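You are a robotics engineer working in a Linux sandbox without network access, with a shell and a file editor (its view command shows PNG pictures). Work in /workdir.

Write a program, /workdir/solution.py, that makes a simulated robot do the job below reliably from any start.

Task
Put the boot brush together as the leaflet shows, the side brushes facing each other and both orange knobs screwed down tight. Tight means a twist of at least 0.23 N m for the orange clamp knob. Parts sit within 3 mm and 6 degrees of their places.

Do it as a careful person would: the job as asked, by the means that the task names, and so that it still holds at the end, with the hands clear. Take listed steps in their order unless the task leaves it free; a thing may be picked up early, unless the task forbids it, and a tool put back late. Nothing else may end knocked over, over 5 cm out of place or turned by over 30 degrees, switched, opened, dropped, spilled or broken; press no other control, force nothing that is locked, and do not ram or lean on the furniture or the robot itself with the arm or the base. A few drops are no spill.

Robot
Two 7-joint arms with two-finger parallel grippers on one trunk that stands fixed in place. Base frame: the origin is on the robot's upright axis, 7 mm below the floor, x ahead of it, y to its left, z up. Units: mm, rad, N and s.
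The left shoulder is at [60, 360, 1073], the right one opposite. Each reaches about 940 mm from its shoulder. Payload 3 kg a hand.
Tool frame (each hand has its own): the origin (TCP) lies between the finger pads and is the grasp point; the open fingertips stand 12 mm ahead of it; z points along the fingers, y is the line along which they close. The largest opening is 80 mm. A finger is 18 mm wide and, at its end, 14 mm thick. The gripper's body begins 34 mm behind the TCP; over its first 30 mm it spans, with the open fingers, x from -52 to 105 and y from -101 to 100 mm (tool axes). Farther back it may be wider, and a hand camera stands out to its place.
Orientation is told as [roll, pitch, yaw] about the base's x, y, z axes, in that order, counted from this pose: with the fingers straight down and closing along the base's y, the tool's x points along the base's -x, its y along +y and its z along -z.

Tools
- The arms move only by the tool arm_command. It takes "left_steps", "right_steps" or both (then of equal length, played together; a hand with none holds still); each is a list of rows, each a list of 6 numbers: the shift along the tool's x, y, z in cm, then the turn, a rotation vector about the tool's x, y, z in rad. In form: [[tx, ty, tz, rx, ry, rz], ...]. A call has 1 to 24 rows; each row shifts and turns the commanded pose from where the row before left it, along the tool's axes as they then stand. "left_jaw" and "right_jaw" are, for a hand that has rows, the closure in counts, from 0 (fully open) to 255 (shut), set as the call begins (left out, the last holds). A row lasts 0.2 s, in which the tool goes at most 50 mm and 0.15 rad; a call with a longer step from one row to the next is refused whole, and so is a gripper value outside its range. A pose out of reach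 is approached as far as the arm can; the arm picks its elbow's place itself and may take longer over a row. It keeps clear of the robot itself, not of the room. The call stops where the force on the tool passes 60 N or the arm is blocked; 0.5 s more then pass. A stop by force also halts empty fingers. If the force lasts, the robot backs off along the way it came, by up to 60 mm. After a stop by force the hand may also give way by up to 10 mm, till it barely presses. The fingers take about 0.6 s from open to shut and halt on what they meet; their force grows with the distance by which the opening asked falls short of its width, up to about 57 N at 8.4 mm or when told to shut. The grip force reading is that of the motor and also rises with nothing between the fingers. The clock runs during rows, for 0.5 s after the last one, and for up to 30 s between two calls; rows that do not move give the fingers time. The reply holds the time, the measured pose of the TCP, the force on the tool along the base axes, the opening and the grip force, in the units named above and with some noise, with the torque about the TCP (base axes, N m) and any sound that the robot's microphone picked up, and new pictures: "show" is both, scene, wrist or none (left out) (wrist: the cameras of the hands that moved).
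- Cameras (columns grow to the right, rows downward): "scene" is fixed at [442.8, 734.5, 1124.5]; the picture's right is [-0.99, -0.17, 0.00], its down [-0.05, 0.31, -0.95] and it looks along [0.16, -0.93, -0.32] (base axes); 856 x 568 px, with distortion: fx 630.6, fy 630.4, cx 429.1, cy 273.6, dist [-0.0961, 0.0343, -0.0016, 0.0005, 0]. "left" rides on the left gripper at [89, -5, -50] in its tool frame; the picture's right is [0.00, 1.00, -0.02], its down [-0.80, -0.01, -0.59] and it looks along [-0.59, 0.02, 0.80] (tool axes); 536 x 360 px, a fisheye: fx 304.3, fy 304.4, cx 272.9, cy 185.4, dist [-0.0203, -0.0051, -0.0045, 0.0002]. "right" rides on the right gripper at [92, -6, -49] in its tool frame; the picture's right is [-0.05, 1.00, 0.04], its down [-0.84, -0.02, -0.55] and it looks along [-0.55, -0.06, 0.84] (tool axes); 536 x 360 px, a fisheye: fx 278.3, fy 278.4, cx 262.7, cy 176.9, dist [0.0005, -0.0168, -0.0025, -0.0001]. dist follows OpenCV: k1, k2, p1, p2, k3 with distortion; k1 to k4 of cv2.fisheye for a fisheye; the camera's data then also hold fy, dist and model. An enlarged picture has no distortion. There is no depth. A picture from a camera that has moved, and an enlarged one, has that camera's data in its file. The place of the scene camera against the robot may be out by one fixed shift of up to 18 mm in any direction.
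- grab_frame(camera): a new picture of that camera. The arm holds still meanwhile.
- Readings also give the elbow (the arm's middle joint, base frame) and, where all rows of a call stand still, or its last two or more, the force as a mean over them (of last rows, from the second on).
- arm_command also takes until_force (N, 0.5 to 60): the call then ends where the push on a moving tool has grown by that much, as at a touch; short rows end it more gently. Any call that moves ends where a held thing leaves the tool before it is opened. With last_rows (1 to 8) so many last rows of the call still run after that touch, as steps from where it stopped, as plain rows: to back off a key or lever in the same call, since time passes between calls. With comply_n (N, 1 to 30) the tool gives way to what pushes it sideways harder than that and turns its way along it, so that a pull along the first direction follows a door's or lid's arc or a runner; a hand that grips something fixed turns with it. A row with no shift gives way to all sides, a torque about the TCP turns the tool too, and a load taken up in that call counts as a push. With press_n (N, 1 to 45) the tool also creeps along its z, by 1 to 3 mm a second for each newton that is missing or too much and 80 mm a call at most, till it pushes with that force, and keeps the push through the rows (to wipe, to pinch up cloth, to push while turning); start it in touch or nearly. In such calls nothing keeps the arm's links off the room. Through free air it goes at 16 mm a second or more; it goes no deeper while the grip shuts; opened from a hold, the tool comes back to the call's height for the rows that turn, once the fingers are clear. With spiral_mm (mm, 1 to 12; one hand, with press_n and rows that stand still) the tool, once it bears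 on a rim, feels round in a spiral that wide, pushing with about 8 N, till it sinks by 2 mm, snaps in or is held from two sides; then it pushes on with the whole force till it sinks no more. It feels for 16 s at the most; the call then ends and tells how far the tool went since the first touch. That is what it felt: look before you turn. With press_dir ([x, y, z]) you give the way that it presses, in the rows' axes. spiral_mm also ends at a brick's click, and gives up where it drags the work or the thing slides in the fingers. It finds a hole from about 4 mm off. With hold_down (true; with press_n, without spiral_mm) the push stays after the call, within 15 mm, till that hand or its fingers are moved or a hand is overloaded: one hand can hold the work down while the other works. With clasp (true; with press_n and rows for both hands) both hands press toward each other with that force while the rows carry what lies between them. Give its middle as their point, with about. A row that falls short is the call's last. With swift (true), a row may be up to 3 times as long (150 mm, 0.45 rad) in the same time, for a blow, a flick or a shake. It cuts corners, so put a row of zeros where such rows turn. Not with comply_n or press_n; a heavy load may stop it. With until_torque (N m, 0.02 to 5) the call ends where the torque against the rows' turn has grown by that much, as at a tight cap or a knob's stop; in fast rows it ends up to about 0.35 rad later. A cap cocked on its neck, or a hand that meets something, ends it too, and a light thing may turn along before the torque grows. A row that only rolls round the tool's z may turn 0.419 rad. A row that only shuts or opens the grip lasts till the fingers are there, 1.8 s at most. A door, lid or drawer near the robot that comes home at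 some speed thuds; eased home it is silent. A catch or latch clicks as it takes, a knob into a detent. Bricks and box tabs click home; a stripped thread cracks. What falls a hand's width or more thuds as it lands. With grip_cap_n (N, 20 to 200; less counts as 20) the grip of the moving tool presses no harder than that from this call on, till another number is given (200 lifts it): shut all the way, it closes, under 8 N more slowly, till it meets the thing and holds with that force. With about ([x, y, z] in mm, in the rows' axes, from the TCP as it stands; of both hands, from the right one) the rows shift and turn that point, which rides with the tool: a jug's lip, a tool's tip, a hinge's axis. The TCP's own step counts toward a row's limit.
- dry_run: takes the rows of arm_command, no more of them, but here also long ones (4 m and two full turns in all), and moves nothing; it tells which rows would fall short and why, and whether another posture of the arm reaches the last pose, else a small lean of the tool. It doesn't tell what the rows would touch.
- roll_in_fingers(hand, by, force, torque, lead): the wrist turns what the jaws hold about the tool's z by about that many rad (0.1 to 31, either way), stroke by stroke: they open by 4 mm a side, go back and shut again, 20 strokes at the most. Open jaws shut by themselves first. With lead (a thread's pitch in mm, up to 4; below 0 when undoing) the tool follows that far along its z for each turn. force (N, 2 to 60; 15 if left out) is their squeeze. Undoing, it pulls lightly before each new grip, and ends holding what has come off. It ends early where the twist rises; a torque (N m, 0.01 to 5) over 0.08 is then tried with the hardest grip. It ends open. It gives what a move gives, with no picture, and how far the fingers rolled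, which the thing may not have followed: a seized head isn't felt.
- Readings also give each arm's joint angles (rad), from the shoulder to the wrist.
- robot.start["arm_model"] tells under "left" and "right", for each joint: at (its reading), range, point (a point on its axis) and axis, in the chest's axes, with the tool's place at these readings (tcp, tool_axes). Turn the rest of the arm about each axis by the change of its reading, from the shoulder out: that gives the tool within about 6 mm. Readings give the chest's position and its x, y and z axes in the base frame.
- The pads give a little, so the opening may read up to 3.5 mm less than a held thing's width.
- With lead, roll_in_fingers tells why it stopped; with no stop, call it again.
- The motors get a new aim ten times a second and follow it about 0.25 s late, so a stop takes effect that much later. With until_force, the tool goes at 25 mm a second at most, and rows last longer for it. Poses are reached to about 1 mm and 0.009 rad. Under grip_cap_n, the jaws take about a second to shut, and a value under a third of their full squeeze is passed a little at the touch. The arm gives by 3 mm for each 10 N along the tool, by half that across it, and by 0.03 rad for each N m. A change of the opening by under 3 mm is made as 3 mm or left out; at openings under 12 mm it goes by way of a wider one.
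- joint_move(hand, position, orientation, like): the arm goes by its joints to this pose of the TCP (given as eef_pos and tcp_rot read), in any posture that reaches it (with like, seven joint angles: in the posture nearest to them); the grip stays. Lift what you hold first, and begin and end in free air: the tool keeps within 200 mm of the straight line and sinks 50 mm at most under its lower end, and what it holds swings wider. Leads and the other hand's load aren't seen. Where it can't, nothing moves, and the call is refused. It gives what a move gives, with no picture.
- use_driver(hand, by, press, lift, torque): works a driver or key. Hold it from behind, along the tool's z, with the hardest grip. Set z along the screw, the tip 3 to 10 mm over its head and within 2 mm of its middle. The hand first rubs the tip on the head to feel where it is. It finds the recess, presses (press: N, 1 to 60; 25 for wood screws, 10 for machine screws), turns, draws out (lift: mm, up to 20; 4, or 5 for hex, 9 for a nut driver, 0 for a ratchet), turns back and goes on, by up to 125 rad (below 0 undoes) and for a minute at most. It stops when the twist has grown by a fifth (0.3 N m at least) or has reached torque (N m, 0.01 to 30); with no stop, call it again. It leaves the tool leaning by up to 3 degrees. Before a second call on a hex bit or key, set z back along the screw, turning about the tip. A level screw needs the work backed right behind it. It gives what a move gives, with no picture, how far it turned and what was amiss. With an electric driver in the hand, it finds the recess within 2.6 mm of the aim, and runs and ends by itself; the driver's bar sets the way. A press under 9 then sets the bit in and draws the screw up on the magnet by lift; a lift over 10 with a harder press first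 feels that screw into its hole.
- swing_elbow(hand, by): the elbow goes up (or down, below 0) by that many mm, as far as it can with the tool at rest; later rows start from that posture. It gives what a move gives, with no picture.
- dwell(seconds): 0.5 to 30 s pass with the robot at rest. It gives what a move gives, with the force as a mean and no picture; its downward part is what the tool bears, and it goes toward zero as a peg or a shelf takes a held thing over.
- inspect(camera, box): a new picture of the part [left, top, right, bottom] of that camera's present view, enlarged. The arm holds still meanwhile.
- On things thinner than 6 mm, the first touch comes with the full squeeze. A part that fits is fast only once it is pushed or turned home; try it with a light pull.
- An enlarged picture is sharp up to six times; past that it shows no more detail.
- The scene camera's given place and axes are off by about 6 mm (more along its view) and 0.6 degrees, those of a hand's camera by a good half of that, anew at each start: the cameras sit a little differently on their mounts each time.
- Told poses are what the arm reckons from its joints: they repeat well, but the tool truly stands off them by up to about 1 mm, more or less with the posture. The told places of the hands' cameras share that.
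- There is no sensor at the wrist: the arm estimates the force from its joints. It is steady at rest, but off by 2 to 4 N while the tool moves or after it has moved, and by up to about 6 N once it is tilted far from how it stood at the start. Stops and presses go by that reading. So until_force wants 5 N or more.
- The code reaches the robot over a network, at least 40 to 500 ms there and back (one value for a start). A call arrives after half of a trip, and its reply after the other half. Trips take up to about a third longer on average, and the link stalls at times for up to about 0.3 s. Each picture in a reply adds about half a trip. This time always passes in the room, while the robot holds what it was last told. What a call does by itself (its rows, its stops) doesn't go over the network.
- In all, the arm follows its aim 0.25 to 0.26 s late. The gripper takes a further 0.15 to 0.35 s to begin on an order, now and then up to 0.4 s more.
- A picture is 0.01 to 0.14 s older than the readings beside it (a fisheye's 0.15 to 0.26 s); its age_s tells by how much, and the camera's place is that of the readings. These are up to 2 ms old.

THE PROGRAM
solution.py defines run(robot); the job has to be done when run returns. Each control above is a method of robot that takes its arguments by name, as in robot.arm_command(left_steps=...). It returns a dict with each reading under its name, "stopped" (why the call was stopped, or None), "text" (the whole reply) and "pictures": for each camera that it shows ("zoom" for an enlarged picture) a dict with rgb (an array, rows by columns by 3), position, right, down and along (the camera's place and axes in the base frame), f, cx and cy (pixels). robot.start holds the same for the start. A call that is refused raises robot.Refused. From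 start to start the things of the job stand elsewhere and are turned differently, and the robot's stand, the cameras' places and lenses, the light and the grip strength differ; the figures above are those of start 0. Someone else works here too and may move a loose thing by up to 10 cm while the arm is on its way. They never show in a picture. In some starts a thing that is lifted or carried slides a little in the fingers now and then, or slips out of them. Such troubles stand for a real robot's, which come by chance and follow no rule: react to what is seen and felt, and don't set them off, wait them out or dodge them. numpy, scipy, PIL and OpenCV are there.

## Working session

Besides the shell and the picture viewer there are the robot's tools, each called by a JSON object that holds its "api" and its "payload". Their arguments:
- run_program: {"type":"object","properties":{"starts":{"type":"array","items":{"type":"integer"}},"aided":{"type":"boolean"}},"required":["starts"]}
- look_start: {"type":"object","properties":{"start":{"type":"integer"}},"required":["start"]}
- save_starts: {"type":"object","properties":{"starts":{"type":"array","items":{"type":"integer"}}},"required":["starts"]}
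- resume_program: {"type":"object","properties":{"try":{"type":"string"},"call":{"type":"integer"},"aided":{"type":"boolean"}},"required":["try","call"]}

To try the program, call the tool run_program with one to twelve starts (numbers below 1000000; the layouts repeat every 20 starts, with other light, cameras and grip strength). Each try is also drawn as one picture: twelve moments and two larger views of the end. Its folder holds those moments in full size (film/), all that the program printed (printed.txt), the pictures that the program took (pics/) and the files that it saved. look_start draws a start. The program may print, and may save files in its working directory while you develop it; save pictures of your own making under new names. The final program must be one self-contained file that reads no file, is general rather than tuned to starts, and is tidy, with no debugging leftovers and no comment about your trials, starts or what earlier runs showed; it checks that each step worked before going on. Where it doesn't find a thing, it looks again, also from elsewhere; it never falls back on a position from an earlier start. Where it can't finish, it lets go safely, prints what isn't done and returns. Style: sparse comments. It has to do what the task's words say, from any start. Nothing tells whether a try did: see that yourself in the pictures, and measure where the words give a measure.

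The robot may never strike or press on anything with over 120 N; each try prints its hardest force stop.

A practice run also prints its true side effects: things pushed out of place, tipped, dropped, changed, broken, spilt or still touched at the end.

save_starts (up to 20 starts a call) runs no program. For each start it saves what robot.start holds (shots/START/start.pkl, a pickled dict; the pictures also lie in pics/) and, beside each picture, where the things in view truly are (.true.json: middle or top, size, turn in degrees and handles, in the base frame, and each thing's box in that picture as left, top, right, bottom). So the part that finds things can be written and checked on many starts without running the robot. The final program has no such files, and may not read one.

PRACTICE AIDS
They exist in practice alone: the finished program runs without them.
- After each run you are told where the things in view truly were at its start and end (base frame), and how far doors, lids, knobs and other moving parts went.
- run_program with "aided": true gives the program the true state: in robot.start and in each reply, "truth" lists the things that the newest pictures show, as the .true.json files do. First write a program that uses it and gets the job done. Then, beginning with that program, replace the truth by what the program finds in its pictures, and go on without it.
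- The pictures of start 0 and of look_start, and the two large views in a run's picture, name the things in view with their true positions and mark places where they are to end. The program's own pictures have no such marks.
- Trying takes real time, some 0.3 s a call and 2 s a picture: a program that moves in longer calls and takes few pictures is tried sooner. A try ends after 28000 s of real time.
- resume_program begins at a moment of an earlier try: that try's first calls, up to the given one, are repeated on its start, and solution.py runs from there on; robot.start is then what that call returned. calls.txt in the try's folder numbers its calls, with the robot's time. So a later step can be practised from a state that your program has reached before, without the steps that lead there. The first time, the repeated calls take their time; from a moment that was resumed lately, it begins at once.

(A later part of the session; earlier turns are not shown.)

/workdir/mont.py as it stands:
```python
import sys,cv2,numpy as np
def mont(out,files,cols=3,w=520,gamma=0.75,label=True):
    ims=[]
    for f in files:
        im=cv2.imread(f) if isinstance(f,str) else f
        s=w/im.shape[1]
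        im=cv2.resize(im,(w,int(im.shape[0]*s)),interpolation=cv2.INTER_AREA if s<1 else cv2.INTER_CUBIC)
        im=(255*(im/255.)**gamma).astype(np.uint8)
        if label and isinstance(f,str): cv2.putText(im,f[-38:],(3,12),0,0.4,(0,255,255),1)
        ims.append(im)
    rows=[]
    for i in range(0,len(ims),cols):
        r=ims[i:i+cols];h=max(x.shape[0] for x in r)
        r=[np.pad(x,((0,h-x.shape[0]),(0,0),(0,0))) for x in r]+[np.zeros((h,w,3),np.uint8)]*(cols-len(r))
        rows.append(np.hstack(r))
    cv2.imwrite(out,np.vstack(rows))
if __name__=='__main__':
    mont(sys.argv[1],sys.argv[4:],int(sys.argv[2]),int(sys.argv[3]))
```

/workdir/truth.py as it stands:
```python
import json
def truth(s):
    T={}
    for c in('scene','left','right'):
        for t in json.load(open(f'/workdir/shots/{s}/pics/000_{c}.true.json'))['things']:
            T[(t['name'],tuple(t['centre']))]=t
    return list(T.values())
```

View /workdir/tmp/a.png

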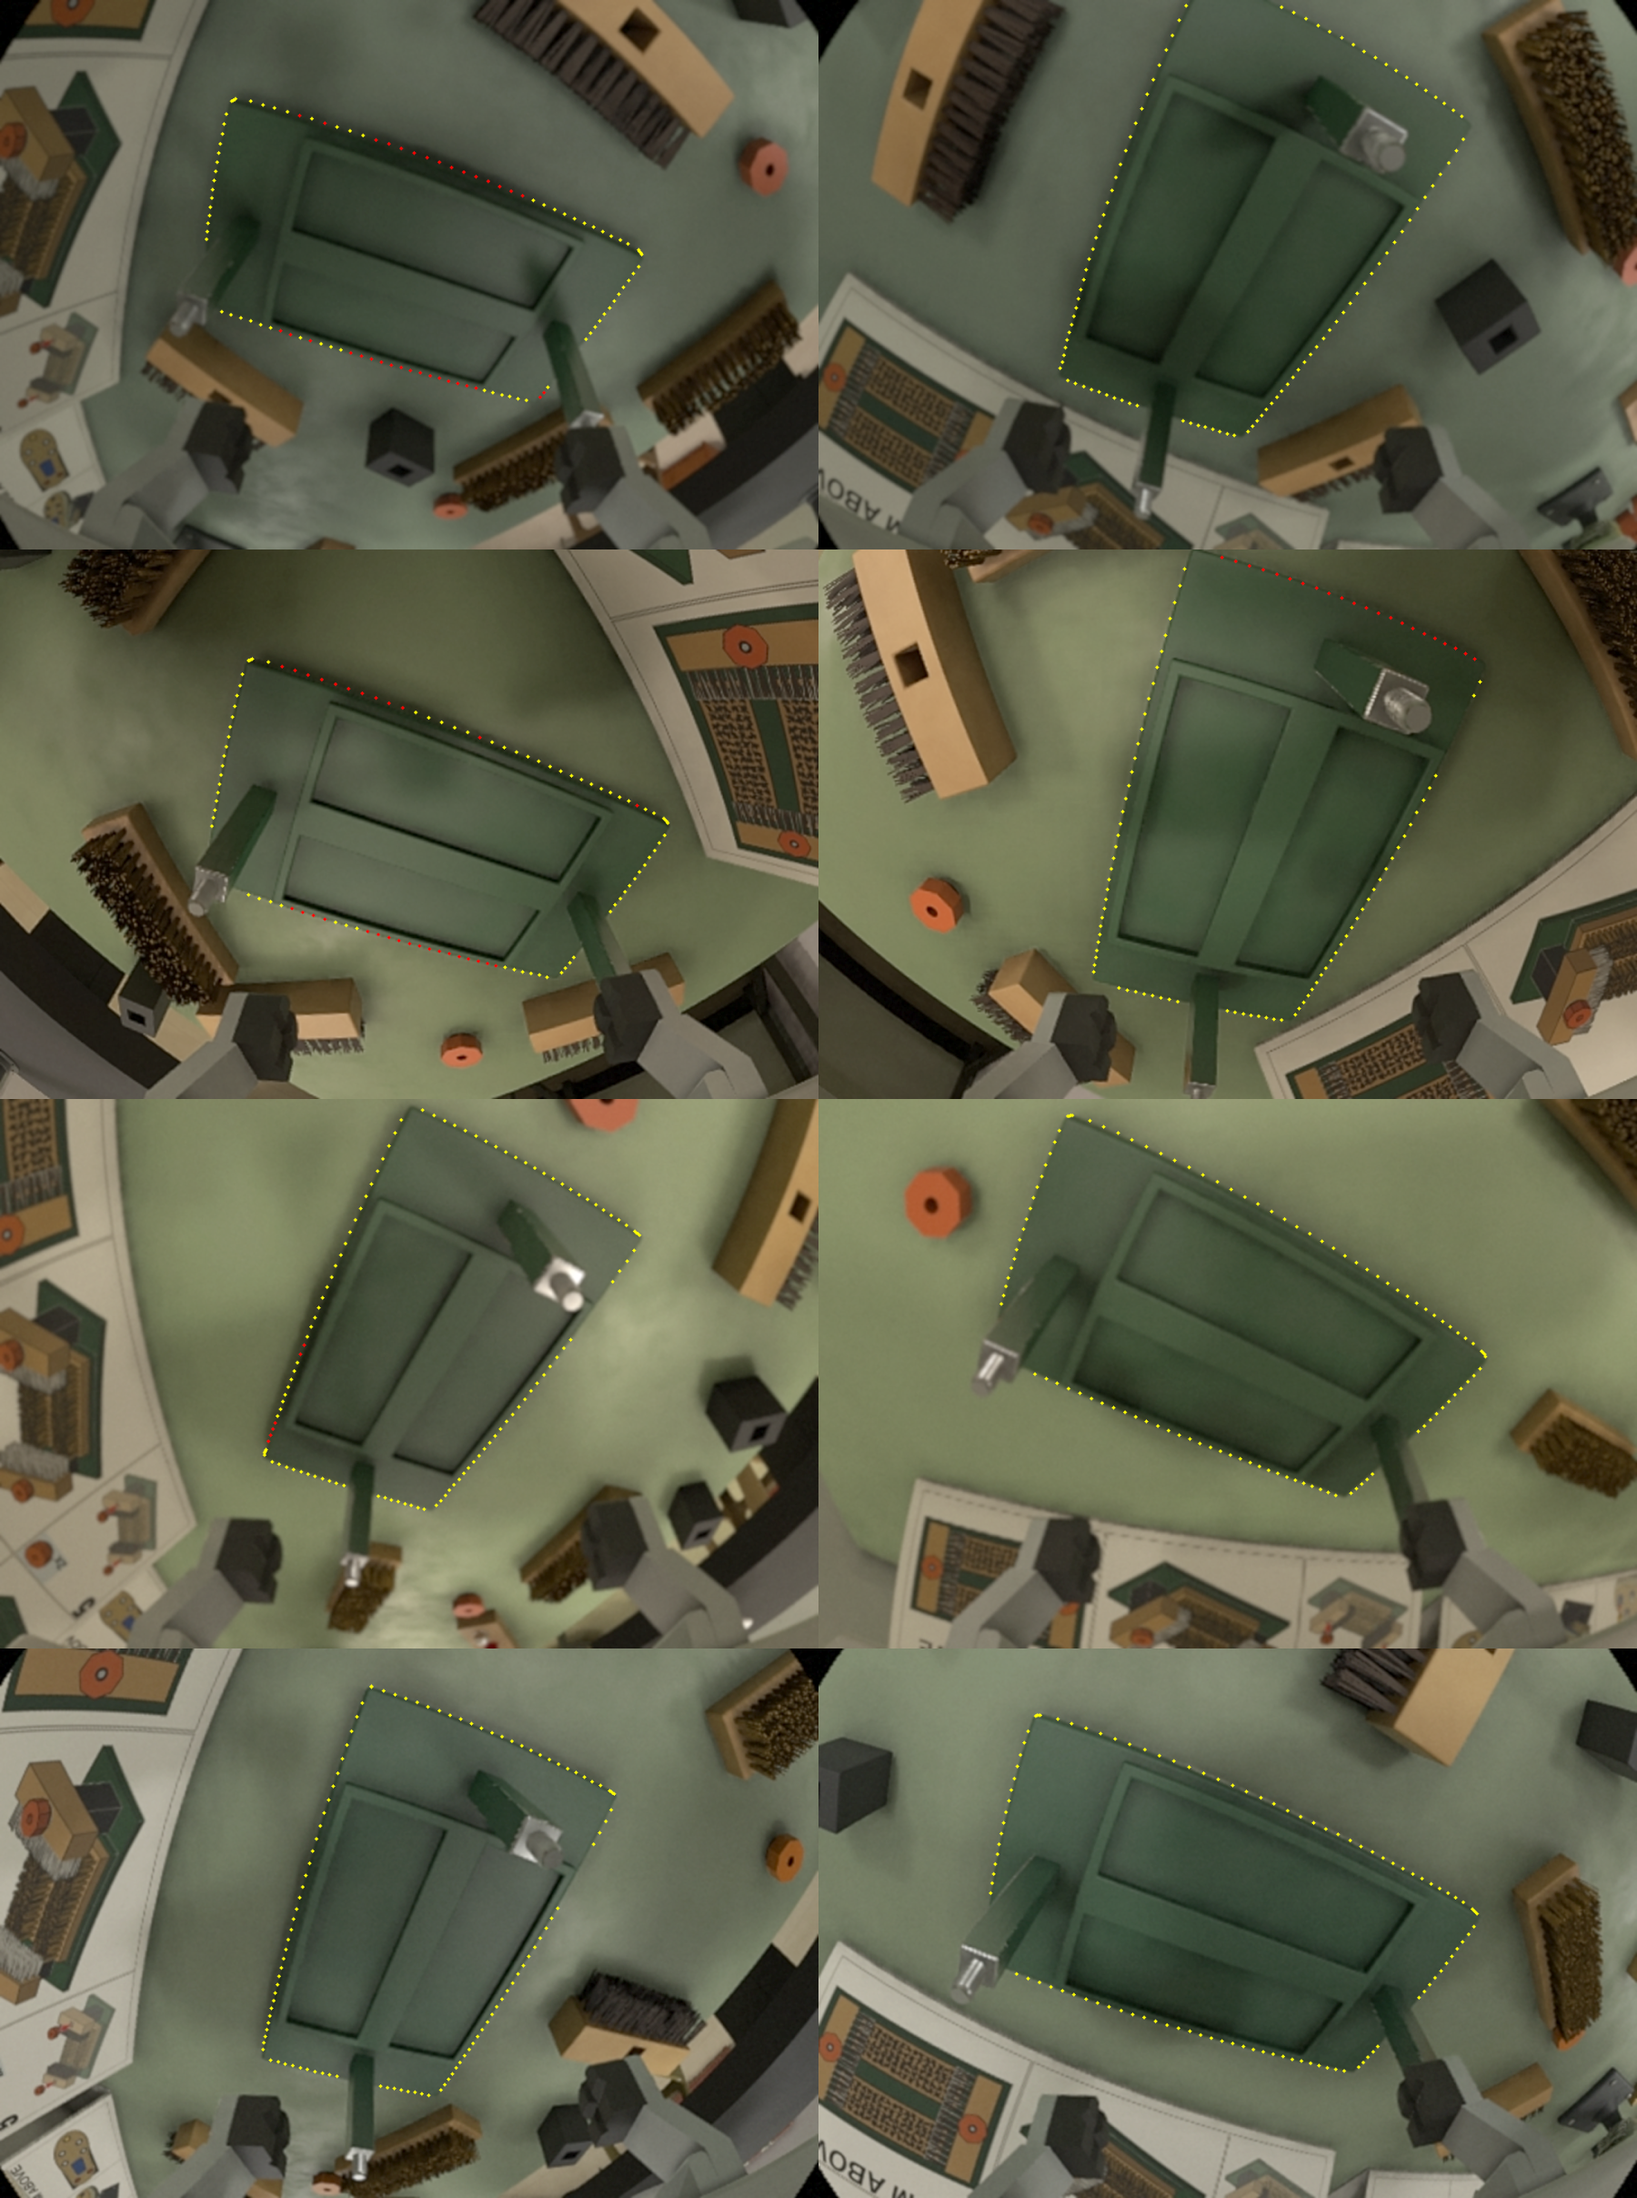

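```bash
cd /workdir && ls && ls runs && cat src/a_base.py && cat src/b_shapes.py
```

```text
e1.py
e2.py
e3.py
e4.py
e5.py
e6.py
fit1.py
fit2.py
fit3.py
geo.py
lay.py
lib0.py
mont.py
off.py
pics
runs
shots
solution.py
src
start0
t1.py
t2.py
tmp
truth.py
002_start0
004_start3
005_start3
006_start3
007_start3
008_start0
008_start15
008_start5
008_start9
009_start1
009_start10
009_start12
009_start15
009_start17
009_start18
009_start2
009_start4
009_start6
009_start7
009_start8
009_start9
"""Assembles the boot brush: tread brushes, risers, side brushes, then the two clamp knobs."""
import itertools

import cv2
import numpy as np
from scipy import ndimage
from scipy.optimize import least_squares, minimize
from scipy.spatial.transform import Rotation

UP = np.array([0.0, 0.0, 1.0])
DOWN = np.diag([-1.0, 1.0, -1.0])
FINGERTIP = 12.0


class Failed(Exception):
    """A step did not work; it may be tried again."""


# ---------------------------------------------------------------- geometry

def norm(v):
    return float(np.linalg.norm(v))


def unit(v):
    return v / (np.linalg.norm(v, axis=-1, keepdims=True) + 1e-12)


def wrap(angle, period=2 * np.pi):
    return (angle + period / 2) % period - period / 2


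def rot(vector):
    return cv2.Rodrigues(np.asarray(vector, float))[0]


def rotvec(matrix):
    return Rotation.from_matrix(matrix[:3, :3]).as_rotvec()


def frame(position=(0, 0, 0), axes=np.eye(3)):
    pose = np.eye(4)
    pose[:3, :3], pose[:3, 3] = axes, position
    return pose


def flat(x, y, z, yaw=0.0):
    return frame((x, y, z), rot(UP * yaw))


def inverse(pose):
    return frame(-pose[:3, :3].T @ pose[:3, 3], pose[:3, :3].T)


def apply(pose, points):
    return np.asarray(points, float) @ pose[:3, :3].T + pose[:3, 3]


def raised(pose, height):
    return frame(UP * height) @ pose


def at_height(pose, z):
    return raised(pose, z - pose[2, 3])


def nudge(step):
    return frame(step[:3], rot(step[3:6]))


def yaw_of(pose):
    return np.arctan2(pose[1, 0], pose[0, 0])


def tilt_of(pose):
    return np.arccos(np.clip(pose[2, 2], -1, 1))


def tool_pose(position, yaw=0.0, pitch=0.0, roll=0.0):
    return frame(position, Rotation.from_euler("xyz", [roll, pitch, yaw]).as_matrix() @ DOWN)


def lean_and_yaw(pose):
    """Splits a tool's orientation into its lean from straight down and its turn about itself."""
    axis = np.cross(-UP, pose[:3, 2])
    lean = unit(axis) * np.arctan2(norm(axis), -pose[2, 2])
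    return lean, yaw_of(rot(-lean) @ pose[:3, :3] @ DOWN)


# ---------------------------------------------------------------- shapes

class Solid:
    """An upright prism with rounded edges; a hollow one is a hole."""

    def __init__(self, material, size, foot=0.0, centre=(0, 0), bevel=0.0, corners=4, hollow=False):
        self.material, self.bevel, self.hollow = material, bevel, hollow
        half = np.array(size[:2]) / 2
        self.low, self.high = np.r_[centre - half, foot], np.r_[centre + half, foot + size[2]]
        half = half + (bevel if hollow else -bevel)
        if corners == 4:
            ring = np.array([[1, 1], [-1, 1], [-1, -1], [1, -1]]) * half
        else:
            angles = np.arange(corners) * 2 * np.pi / corners
            ring = np.c_[np.cos(angles), np.sin(angles)] * half
        ring = np.c_[(ring[::-1] if hollow else ring) + centre, np.zeros(corners)]
        bottom, top = ring + UP * (foot + bevel), ring + UP * (self.high[2] - bevel)
        normals = unit(np.cross(ring - np.roll(ring, 1, axis=0), UP))
        lines = []
        for i in range(corners):
            lines.append((top[i - 1], top[i], normals[i], UP))
            if not hollow:
                lines.append((bottom[i - 1], bottom[i], normals[i], -UP))
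                lines.append((bottom[i - 1], top[i - 1], normals[i], normals[i - 1]))
        # One row a sample: point, direction and the normals of the two faces that meet there.
        self.edges = np.array([(a + (b - a) * t, unit(b - a), m, n) for a, b, m, n in lines
                               for t in np.linspace(0, 1, int(norm(b - a) ** 0.65) + 2)[1:-1]])


def grid(low, high, spacing):
    axes = [np.linspace(a, b, int(np.ceil((b - a) / spacing)) + 1) for a, b in zip(low, high)]
    return np.stack(np.meshgrid(*axes, indexing="ij"), -1).reshape(-1, len(axes))


def shell(low, high, spacing):
    points = grid(low, high, spacing)
    return points[(np.isclose(points, low) | np.isclose(points, high)).any(1)]


# Proportions of the kit in mm; its true scale is measured at the base.
PLATE, RIM, SHOULDER, STUD = 10.0, 15.0, 84.5, 99.0
POST_X, POCKET_Y = 95.0, 33.7
SHAPES = {
    "base": [Solid("green", (240, 132, PLATE), bevel=1.5),
             Solid("rim", (152, 123, RIM - PLATE), PLATE, bevel=1),
             Solid("steel", (13, 13, STUD - PLATE), PLATE, (POST_X, 0)),
             Solid("steel", (13, 13, STUD - PLATE), PLATE, (-POST_X, 0))],
    "tread brush": [Solid("wood", (140, 44, 18), bevel=1.5), Solid("straw", (132, 38, 22), 18)],
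    "riser": [Solid("black", (30, 44, 43), bevel=1)],
    "side brush": [Solid("wood", (30, 120, 32), bevel=1.5), Solid("bristle", (26, 114, 28), 2, (28, 0)),
                   Solid("hole", (14.8, 14.8, 32), bevel=1, hollow=True)],
    "knob": [Solid("orange", (34, 34, 12), 5, corners=8), Solid("collar", (23, 23, 5), corners=12),
             Solid("hole", (8.8, 8.8, 17), corners=12, hollow=True)],
}


class Part:
    def __init__(self, kind, pose, scale):
        self.kind, self.pose, self.scale = kind, pose, scale
        self.solids = [s for s in SHAPES[kind] if not s.hollow]
        self.low = np.min([s.low for s in self.solids], axis=0) * scale
        self.high = np.max([s.high for s in self.solids], axis=0) * scale

    def at(self, pose):
        return Part(self.kind, pose, self.scale)

    @property
    def centre(self):
        return apply(self.pose, (self.low + self.high) / 2)

    def boxes(self):
        return [(self.pose, s.low * self.scale, s.high * self.scale) for s in self.solids]


def hand_boxes(pose, width):
    """Fingertips, finger roots, body, camera and the housing opposite the camera."""
    w = width / 2
    limits = [((-9, w, -9), (9, w + 15, FINGERTIP)), ((-9, -w - 15, -9), (9, -w, FINGERTIP)),
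              ((-10, w + 6, -19), (10, w + 21, -9)), ((-10, -w - 21, -19), (10, -w - 6, -9)),
              ((-11, w + 10, -35), (11, w + 27, -19)), ((-11, -w - 27, -35), (11, -w - 10, -19)),
              ((-24, -102, -60), (24, 102, -34)), ((-32, -103, -110), (32, 103, -60)),
              ((72, -22, -95), (116, 18, -50)), ((-55, -25, -95), (-24, 25, -48))]
    return [(pose, np.array(low, float), np.array(high, float)) for low, high in limits]


def screened(eye, points, boxes, margin):
    """Which points lie behind one of the boxes, as seen from the eye."""
    hidden = np.zeros(len(points), bool)
    for pose, low, high in boxes:
        back = inverse(pose)
        origin = apply(back, eye)
        rays = apply(back, points) - origin + 1e-9
        a, b = (low - margin - origin) / rays, (high + margin - origin) / rays
        enter, leave = np.minimum(a, b).max(1), np.maximum(a, b).min(1)
        hidden |= (enter < leave) & (enter < 1) & (enter > 0)
    return hidden


def box_distance(points, boxes):
    nearest = np.full(len(points), np.inf)
    for pose, low, high in boxes:
        local = apply(inverse(pose), points)
        beyond = np.maximum(low - local, local - high)
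        distance = np.linalg.norm(np.maximum(beyond, 0), axis=1) + np.minimum(beyond.max(1), 0)
        nearest = np.minimum(nearest, distance)
    return nearest
```

```bash
cd /workdir && cat src/c_vision.py && cat off.py && cat e6.py
```

```text
# ---------------------------------------------------------------- measuring by edges

# The mix of red, green and blue that falls from a material to its surroundings.
EDGE_CONTRAST = {"green": (-0.5, -0.3, -0.2), "black": (-0.25, -0.55, -0.2), "hole": (0.4, 0.4, 0.2),
                 "wood": (1.0, -0.6, -0.4), "orange": (0.8, -0.9, 0.0)}


class View:
    """One picture of a hand's camera."""

    def __init__(self, picture, arm):
        self.lens, self.arm, self.width = picture, arm, arm.width
        self.rgb = np.asarray(picture["rgb"], np.float32)
        self.smooth = cv2.GaussianBlur(self.rgb, (0, 0), 0.6)
        u, _, v = np.linalg.svd(np.array([picture[k] for k in ("right", "down", "along")]).T)
        self.told = frame(picture["position"], u @ v)
        self.materials = None

    @property
    def camera(self):
        return self.told @ self.arm.camera_error

    @property
    def tool(self):
        return self.told @ inverse(self.arm.mount)

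    def pixels(self, points):
        """Fisheye projection of points in the camera's frame."""
        lens = self.lens
        radius = np.hypot(points[..., 0], points[..., 1]) + 1e-9
        angle = np.minimum(np.arctan2(radius, points[..., 2]), 1.4)
        gain = angle * np.polyval([*lens["dist"][::-1], 1], angle ** 2) / radius
        return points[..., :2] * gain[..., None] * [lens["f"], lens["fy"]] + [lens["cx"], lens["cy"]]

    def project(self, points):
        return self.pixels(apply(inverse(self.camera), points))

    def shows(self, points, boxes=()):
        pixels = self.project(points)
        size = np.array(self.rgb.shape[1::-1])
        inside = ((pixels > 3) & (pixels < size - 4)).all(1)
        inside &= np.linalg.norm(pixels - size / 2, axis=1) < self.lens["f"]
        fingers = hand_boxes(self.tool, self.width)[:7]
        inside[inside] = ~screened(self.camera[:3, 3], points[inside], [*fingers, *boxes], 1.5)
        return inside


def sample(image, pixels):
    pixels = np.asarray(pixels, np.float32)
    return cv2.remap(image, pixels[..., 0], pixels[..., 1], cv2.INTER_LINEAR, borderMode=cv2.BORDER_REPLICATE)


class Outline:
    """A part's expected outline in a view, with the edge strength across it at each sample."""

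    def __init__(self, part, view, reach, others):
        self.view = view
        eye = apply(inverse(part.pose), view.camera[:3, 3]) / part.scale
        found = []
        for solid in SHAPES[part.kind]:
            if solid.material not in EDGE_CONTRAST:
                continue
            point, along, first, second = solid.edges.transpose(1, 0, 2)
            sight = unit(eye - point)
            outward = unit(np.cross(along, sight))
            outward *= np.sign((outward * (first + second)).sum(1))[:, None]
            point = point + outward * solid.bevel
            own = [(np.eye(4), s.low, s.high) for s in part.solids if s.material in ("steel", "straw")]
            keep = ((sight * first).sum(1) * (sight * second).sum(1) < 0) & ~screened(eye, point, own, 2.5)
            own = [(np.eye(4), s.low, s.high) for s in part.solids if s.material == "bristle"]
            keep &= ~screened(eye, point, own, 0.5)
            contrast = np.tile(EDGE_CONTRAST[solid.material], (len(point), 1))
            found.append(np.stack([point, along, outward, contrast], 1)[keep])
        found = np.concatenate(found)
        self.total = len(found)
        found = found[view.shows(apply(part.pose, found[:, 0] * part.scale), others)]
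        self.points, along, outward, contrast = found.transpose(1, 0, 2)
        if not len(found):
            return
        self.pixels, ahead, outside = (view.project(apply(part.pose, self.points * part.scale + 0.1 * d))
                                       for d in (0, along, outward))
        tangent = unit(ahead - self.pixels)
        normal = tangent[:, ::-1] * [1, -1]
        gain = ((outside - self.pixels) * normal).sum(1) * 10
        self.normal = normal * np.sign(gain)[:, None]
        span = np.ceil(reach * np.median(np.abs(gain))) + 3
        self.offsets = np.arange(-span, span + 0.1, 0.5)
        line = self.pixels[:, None] + self.offsets[:, None] * self.normal[:, None]
        colours = np.mean([sample(view.smooth, line + k * tangent[:, None]) for k in (-2, -1, 0, 1, 2)], axis=0)
        level = ndimage.uniform_filter1d(colours.mean(2), 17, axis=1) + 25
        slope = -2 * ndimage.gaussian_filter1d((colours * contrast[:, None]).sum(2), 1.2, axis=1, order=1)
        self.strength = slope / level
        self.slope = slope

    def displacement(self, pose, scale, camera):
        pixels = self.view.pixels(apply(inverse(camera) @ pose, self.points * scale))
        return ((pixels - self.pixels) * self.normal).sum(1)

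    def votes(self, displacements, blur):
        merit = np.tanh(np.maximum(self.strength, 0) / 0.06)
        merit = ndimage.gaussian_filter1d(merit * (self.slope >= ndimage.maximum_filter1d(self.slope, 5, axis=1)),
                                          2 * blur, axis=1, mode="constant")
        index = np.clip(np.rint((displacements - self.offsets[0]) * 2), 0, len(self.offsets) - 1).astype(int)
        return merit[np.arange(len(merit)), index].sum(-1)

    def lock(self):
        """Takes the strongest edge near each sample as its counterpart."""
        index = np.clip((self.slope * np.exp(-(self.offsets / 3) ** 2 / 2)).argmax(1), 2, len(self.offsets) - 3)
        rows = np.arange(len(index))
        index += np.argmax([self.slope[rows, index + k] for k in (-1, 0, 1)], axis=0) - 1
        a, b, c = (self.slope[rows, index + k] for k in (-1, 0, 1))
        self.seen = self.offsets[index] + np.clip(0.25 * (a - c) / np.minimum(a - 2 * b + c, -1e-9), -0.5, 0.5)
        self.weight = np.clip((self.strength[rows, index] - 0.012) / 0.025, 0, 1) * (b >= np.maximum(a, c))

    def misfit(self, pose, scale, camera):
        return (self.displacement(pose, scale, camera) - self.seen) * self.weight

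    def agreement(self, pose, scale, camera):
        return (np.abs(self.displacement(pose, scale, camera) - self.seen) < 1.2) & (self.weight > 0.3)


def robust(misfit):
    return np.sign(misfit) * np.sqrt(np.log1p((misfit / 0.5) ** 2))


class Fit:
    """Aligns a part with its edges in the views.

    spread gives how far it may shift along and turn about the given axes.
    """

    def __init__(self, part, views, spread, others=(), axes=np.eye(3)):
        self.part, self.views, self.others, self.axes = part, views, others, axes
        self.basis = np.diag(spread)[np.nonzero(spread)]
        self.support, self.coverage, self.count, self.outlines = 0.0, 0.0, 0, []
        radius = norm(part.high - part.low) / 2
        reach = max(spread[:3]) + max(spread[3:]) * radius
        for share in (1.0, 0.3):
            if self.trace(reach * share):
                self.search(share)
        for _ in range(2):
            if not self.trace(0.5):
                return
            self.polish()
        agree = np.concatenate([o.agreement(self.part.pose, part.scale, o.view.camera) for o in self.outlines])
        self.support, self.count = agree.mean(), int(agree.sum())
        self.coverage = max(len(o.points) / o.total for o in self.outlines)

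    def moved(self, x):
        pivot = frame(self.part.centre, self.axes)
        return pivot @ nudge(x @ self.basis) @ inverse(pivot) @ self.part.pose

    def trace(self, reach):
        outlines = [Outline(self.part, view, reach, self.others) for view in self.views]
        self.outlines = [o for o in outlines if len(o.points) > 5]
        return self.outlines

    def search(self, share):
        size = len(self.basis)
        rates = [np.array([o.displacement(self.moved(x * 0.01), self.part.scale, o.view.camera) * 100
                           for x in np.eye(size)]) for o in self.outlines]
        random, best = np.random.default_rng(0), np.zeros((1, size))
        for width, blur in ((1.0, 2.0), (0.3, 1.2), (0.1, 0.8)):
            trials = np.repeat(best, 2400 // len(best), axis=0)
            trials = np.r_[best, trials + random.uniform(-1, 1, trials.shape) * width * share]
            votes = sum(o.votes(trials @ rate, blur) for o, rate in zip(self.outlines, rates))
            best = trials[np.argsort(-votes * (1 - 0.03 * (trials ** 2).sum(1)))[:20]]
        self.part = self.part.at(self.moved(best[0]))

    def polish(self):
        def residuals(x):
            pose = self.moved(x)
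            return np.concatenate([robust(o.misfit(pose, self.part.scale, o.view.camera))
                                   for o in self.outlines] + [2 * x])

        for outline in self.outlines:
            outline.lock()
        self.part = self.part.at(self.moved(least_squares(residuals, np.zeros(len(self.basis)), max_nfev=12).x))


def calibrate(base, outlines, arms):
    """Solves for the base's place and scale together with the errors of the cameras' mounts."""
    spread = np.r_[20, 20, 20, 0.1, 0.05, np.tile([3, 3, 4, 0.006, 0.006, 0.006], len(arms))]

    def unpack(x):
        x = x * spread
        errors = {arm: nudge(x[5 + 6 * i:]) for i, arm in enumerate(arms)}
        return base.pose @ flat(*x[:4]), base.scale + x[4], errors

    def residuals(x, loss):
        pose, scale, errors = unpack(x)
        return np.concatenate([loss(o.misfit(pose, scale, o.view.told @ errors[o.view.arm]))
                               for o in outlines] + [x])

    x = np.zeros(len(spread))
    for loss in (np.positive, robust):
        x = least_squares(residuals, x, args=(loss,), max_nfev=25).x
    pose, scale, errors = unpack(x)
    worst = max(np.median(np.abs(o.misfit(pose, scale, o.view.told @ errors[o.view.arm])[o.weight > 0.3]))
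                for o in outlines)
    return Part("base", pose, scale), errors, worst


import glob,json,re,os,time
for f in sorted(glob.glob('/workdir/src/[a-z]_*.py')): exec(compile(open(f).read(),f,'exec'))
from mont import mont
from truth import truth
np.set_printoptions(suppress=True,linewidth=200,legacy="1.25")
class FakeArm:
    def __init__(s,side): s.side=side;s.width=80;s.camera_error=np.eye(4);s.mount=None
def loadpic(f):
    c=json.load(open(f[:-4]+'.json'));c['rgb']=cv2.imread(f)[:,:,::-1].copy();return c
def load_run(d):
    import pickle
    n=int(re.search(r'start(\d+)',d).group(1))
    st=pickle.load(open(f'/workdir/shots/{n}/start.pkl','rb'))
    arms={k:FakeArm(k) for k in('left','right')};V=[]
    for f in sorted(glob.glob(d+'/pics/*t.png')):
        a=arms[f[:-4].split('_')[-1]];v=View(loadpic(f),a);v.name=f
        if a.mount is None:a.mount=inverse(tool_pose(st[a.side+'_eef_pos'],*st[a.side+'_tcp_rot'][::-1]))@v.told
        V.append(v)
    return n,arms,V
KN={'boot brush base':'base','flat tread brush':'tread brush','black riser':'riser','dark side brush':'side brush','orange clamp knob':'knob'}
def true_parts(n):
    T=truth(n%20);s=[t for t in T if t['name']=='boot brush base'][0]['size'][0]/240;o=[]
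    for t in T:
        if t['name'] in KN:
            k=KN[t['name']];p=flat(*t['centre'][:2],t['foot_top_z'][0],np.radians(t['yaw']))
            if k=='side brush':p=p@flat(-13*s,0,0)
            o.append(Part(k,p,s))
    return o
def draw(view,parts,others=(),z=2):
    im=cv2.resize(view.rgb.astype(np.uint8)[:,:,::-1],None,fx=z,fy=z,interpolation=cv2.INTER_CUBIC)
    for p in parts:
        o=Outline(p,view,.5,others)
        if not len(o.points):continue
        o.lock();ag=o.agreement(p.pose,p.scale,view.camera)
        for u,a in zip(o.pixels,ag):cv2.circle(im,tuple(np.rint((u+.5)*z-.5).astype(int)),z-0,(0,255,255) if a else (0,0,255),-1)
    return im
class Arm:
    def __init__(self, robot, side):
        self.robot, self.side = robot, side
        self.sign = 1 if side == "left" else -1
        self.shoulder = np.array([60.0, 360.0 * self.sign, 1073.0])
        self.read(robot.start)
        self.aim = self.pose
    def read(self, reply):
        self.reply = reply
        self.pose = tool_pose(reply[self.side + "_eef_pos"], *reply[self.side + "_tcp_rot"][::-1])
        return reply
    def heading(self, p):
        return np.arctan2(p[1] - self.shoulder[1], p[0] - self.shoulder[0])
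    def mid_yaw(self, p):
        return self.heading(p) - self.sign * np.pi / 4
    def coordinates(self, pose):
        lean, yaw = lean_and_yaw(pose)
        mid = self.mid_yaw(pose[:3, 3])
        return np.r_[pose[:3, 3], lean, mid + wrap(yaw - mid)]
    def rows(self, goal, step=45):
        a, b = self.coordinates(self.aim), self.coordinates(goal)
        d = b - a
        n = int(max(norm(d[:3]) / step, np.hypot(norm(d[3:6]), d[6]) / 0.125)) + 1
        P = [frame(c[:3], rot(c[3:6]) @ rot(UP * c[6]) @ DOWN) for c in np.linspace(a, b, n + 1)]
        S = [inverse(p) @ q for p, q in zip(P, P[1:])]
        return [[*map(float, s[:3, 3] / 10), *map(float, rotvec(s))] for s in S]
    def go(self, goal, step=45, **k):
        rows = self.rows(goal, step)+[[0.0]*6]*(step>5)
        for i in range(0, len(rows), 24):
            r = self.read(self.robot.arm_command(**{self.side + "_steps": rows[i:i + 24]}, **k))
            if r['stopped']:
                self.aim = self.pose
                return r
        self.aim = goal
        return r

def run(robot):
    L, R = Arm(robot, 'left'), Arm(robot, 'right')
    b = [t for t in robot.start['truth'] if 'base' in t['name']][0]; c = np.array(b['centre']); z0 = b['foot_top_z'][0]
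    def look(a,p,yaw=0,pitch=0):
        a.go(tool_pose(p,yaw,pitch)); robot.grab_frame(camera=a.side)
    look(R,[590,-220,1070],0,.45);look(L,[700,130,1070],0,.3);look(L,[590,250,1070],0,.45);look(R,[710,-130,1070],0,.3)
    L.go(tool_pose([400, 400, 1080]))
    out=[]
    for a in (R, L):
        for dy, h, pitch, back in ((0, 190, 0.55,-60), (-1.5*a.sign, 150, 0,40), (-2.9*a.sign,190,0,40),(1.5*a.sign, 150, 0,40),(0,130,0,20)):
            yaw = a.heading(c) + dy
            p = np.array([c[0], c[1], z0 + h]) - back * rot(UP * yaw)[:, 0]
            d = (p - a.shoulder) * [1, 1, 0]
            p -= unit(d) * max(0, norm(d) - (670 if pitch else 775))
            look(a,p,yaw,pitch)
        a.go(raised(a.aim,60))
        things=[np.array(t['centre']) for t in robot.grab_frame(camera='scene')['truth']+robot.start['truth']]
        G=np.array([[x,y*a.sign,z0] for x in range(520,660,20) for y in range(-40,230,20)])
        P=max(G,key=lambda g:min([norm(g-t) for t in things]+[norm(g-c)-90]))
        if norm(P-c)>150:
            d=P-c;yaw=a.mid_yaw(P)+wrap(np.arctan2(d[1],d[0])+np.pi-a.mid_yaw(P))
            yaw=np.clip(yaw,a.mid_yaw(P)-2.5,a.mid_yaw(P)+2.5)
            T=tool_pose(P+UP*160,yaw);a.go(T, **{a.side + '_jaw': 255}); a.go(at_height(T, z0 + 80));a.go(at_height(T, z0 + 18),5,until_force=8)
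            a.go(at_height(T, z0 + 5), 1, until_force=6); out.append(round(a.pose[2, 3]-12-z0,1))
            a.go(T, **{a.side + '_jaw': 0})
        else: out.append(None)
        a.go(tool_pose([400, 400 * a.sign, 1080]))
    print(*out)
```

```bash
cd /workdir && cat t2.py && cat truth.py && cat mont.py
```

```text
from off import *
import sys
D=[load_run(d) for d in sorted(glob.glob('runs/009_*'))]
def go(show=False):
  out=[];ims=[]
  for n,arms,V in D:
    b=true_parts(n)[0]
    for a in arms.values():
        a.camera_error=np.eye(4);W=[v for v in V if v.arm is a]
        F=[Fit(b,[v],[8,8,10,.012,.012,.02]) for v in W]
        O=[o for f in F for o in f.outlines if f.support>.7 and f.count>40]
        r,E,w=calibrate(b,O,[a])
        for k in range(2):
            a.camera_error=E[a];O=[Outline(r,v,.5,()) for v in W];O=[o for o in O if len(o.points)>20];[o.lock() for o in O]
            r,E,w=calibrate(r,O,[a])
        a.camera_error=E[a]
        m=np.concatenate([o.misfit(r.pose,r.scale,o.view.camera)[o.weight>.5] for o in O])
        out.append([r.pose[2,3]-b.pose[2,3],(r.scale-b.scale)*240,np.median(abs(m)),np.mean(robust(m)**2),w])
        if show and (n,a.side) in((18,'right'),(7,'right'),(8,'right'),(2,'left')):ims+=[draw(W[i],[r]) for i in (4,7)]
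  print(np.round(np.mean(out,0),3),np.round(np.std(out,0),2));return ims
for W,T,bv in((132,10,1.5),(132,12,1.5),(132,13,1.5),(132,12,.8),(132,12,2.2),(132,11,.8)):
    SHAPES['base'][0]=Solid('green',(240,W,T),bevel=bv);print(W,T,bv,end=' ');ims=go(T==12 and bv==1.5)
    if ims:mont('tmp/a.png',ims,2,900)
import json
def truth(s):
    T={}
    for c in('scene','left','right'):
        for t in json.load(open(f'/workdir/shots/{s}/pics/000_{c}.true.json'))['things']:
            T[(t['name'],tuple(t['centre']))]=t
    return list(T.values())
import sys,cv2,numpy as np
def mont(out,files,cols=3,w=520,gamma=0.75,label=True):
    ims=[]
    for f in files:
        im=cv2.imread(f) if isinstance(f,str) else f
        s=w/im.shape[1]
        im=cv2.resize(im,(w,int(im.shape[0]*s)),interpolation=cv2.INTER_AREA if s<1 else cv2.INTER_CUBIC)
        im=(255*(im/255.)**gamma).astype(np.uint8)
        if label and isinstance(f,str): cv2.putText(im,f[-38:],(3,12),0,0.4,(0,255,255),1)
        ims.append(im)
    rows=[]
    for i in range(0,len(ims),cols):
        r=ims[i:i+cols];h=max(x.shape[0] for x in r)
        r=[np.pad(x,((0,h-x.shape[0]),(0,0),(0,0))) for x in r]+[np.zeros((h,w,3),np.uint8)]*(cols-len(r))
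        rows.append(np.hstack(r))
    cv2.imwrite(out,np.vstack(rows))
if __name__=='__main__':
    mont(sys.argv[1],sys.argv[4:],int(sys.argv[2]),int(sys.argv[3]))
```

```bash
cd /workdir && python3 mont.py tmp/a.png 3 600 runs/009_start18/pics/00[0-5]*t.png && ls runs/009_start18/pics | head -50 && python3 -c "
from truth import truth
for t in truth(18): print(t)"
```

```text
000_left.json
000_left.png
000_right.json
000_right.png
000_scene.json
000_scene.png
002_right.json
002_right.png
004_left.json
004_left.png
007_left.json
007_left.png
009_right.json
009_right.png
013_right.json
013_right.png
015_right.json
015_right.png
018_right.json
018_right.png
022_right.json
022_right.png
025_right.json
025_right.png
027_scene.json
027_scene.png
037_left.json
037_left.png
040_left.json
040_left.png
042_left.json
042_left.png
046_left.json
046_left.png
049_left.json
049_left.png
051_scene.json
051_scene.png
{'name': 'boot brush base', 'centre': [672.0, -2.0, 778.0], 'size': [230.0, 126.0, 95.0], 'yaw': -170.0, 'tilt': 0, 'foot_top_z': [731.0, 825.0], 'box': [382, 96, 480, 265]}
{'name': 'flat tread brush', 'centre': [509.0, 89.0, 750.0], 'size': [134.0, 42.0, 38.0], 'yaw': -104.0, 'tilt': 0, 'foot_top_z': [731.0, 769.0], 'box': [465, 55, 542, 129]}
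{'name': 'black riser', 'centre': [609.0, 121.0, 751.0], 'size': [29.0, 42.0, 41.0], 'yaw': -101.0, 'tilt': 0, 'foot_top_z': [731.0, 772.0], 'box': [484, 136, 520, 176]}
{'name': 'dark side brush', 'centre': [745.0, 147.0, 746.0], 'size': [54.0, 115.0, 31.0], 'yaw': 72.0, 'tilt': 0, 'foot_top_z': [731.0, 761.0], 'box': [449, 188, 506, 249]}
{'name': 'flat tread brush', 'centre': [446.0, -64.0, 750.0], 'size': [134.0, 42.0, 38.0], 'yaw': -101.0, 'tilt': 0, 'foot_top_z': [731.0, 769.0], 'box': [378, -21, 495, 66]}
{'name': 'black riser', 'centre': [611.0, -250.0, 751.0], 'size': [29.0, 42.0, 41.0], 'yaw': -23.0, 'tilt': 0, 'foot_top_z': [731.0, 772.0], 'box': [257, 104, 298, 149]}
{'name': 'dark side brush', 'centre': [662.0, -154.0, 746.0], 'size': [54.0, 115.0, 31.0], 'yaw': 88.0, 'tilt': 0, 'foot_top_z': [731.0, 761.0], 'box': [315, 120, 375, 205]}
{'name': 'orange clamp knob', 'centre': [512.0, 200.0, 739.0], 'size': [33.0, 33.0, 16.0], 'yaw': -147.0, 'tilt': 0, 'foot_top_z': [731.0, 747.0], 'box': [532, 99, 551, 123]}
{'name': 'orange clamp knob', 'centre': [542.0, -174.0, 739.0], 'size': [33.0, 33.0, 16.0], 'yaw': 173.0, 'tilt': 0, 'foot_top_z': [731.0, 747.0], 'box': [331, 62, 359, 91]}
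{'name': 'silver stud', 'centre': [555.0, 397.0, 753.0], 'size': [18.0, 18.0, 20.0], 'yaw': -94.0, 'tilt': 0, 'foot_top_z': [743.0, 763.0], 'box': [576, 147, 583, 158]}
{'name': 'boot brush leaflet', 'centre': [932.0, -2.0, 870.0], 'size': [439.0, 202.0, 278.0], 'yaw': -91.0, 'tilt': 0, 'foot_top_z': [731.0, 1008.0], 'box': [274, 229, 514, 407]}
{'name': 'red heel stud', 'centre': [558.0, 441.0, 755.0], 'size': [18.0, 18.0, 24.0], 'yaw': -94.0, 'tilt': 0, 'foot_top_z': [743.0, 768.0], 'box': [582, 151, 586, 161]}
```

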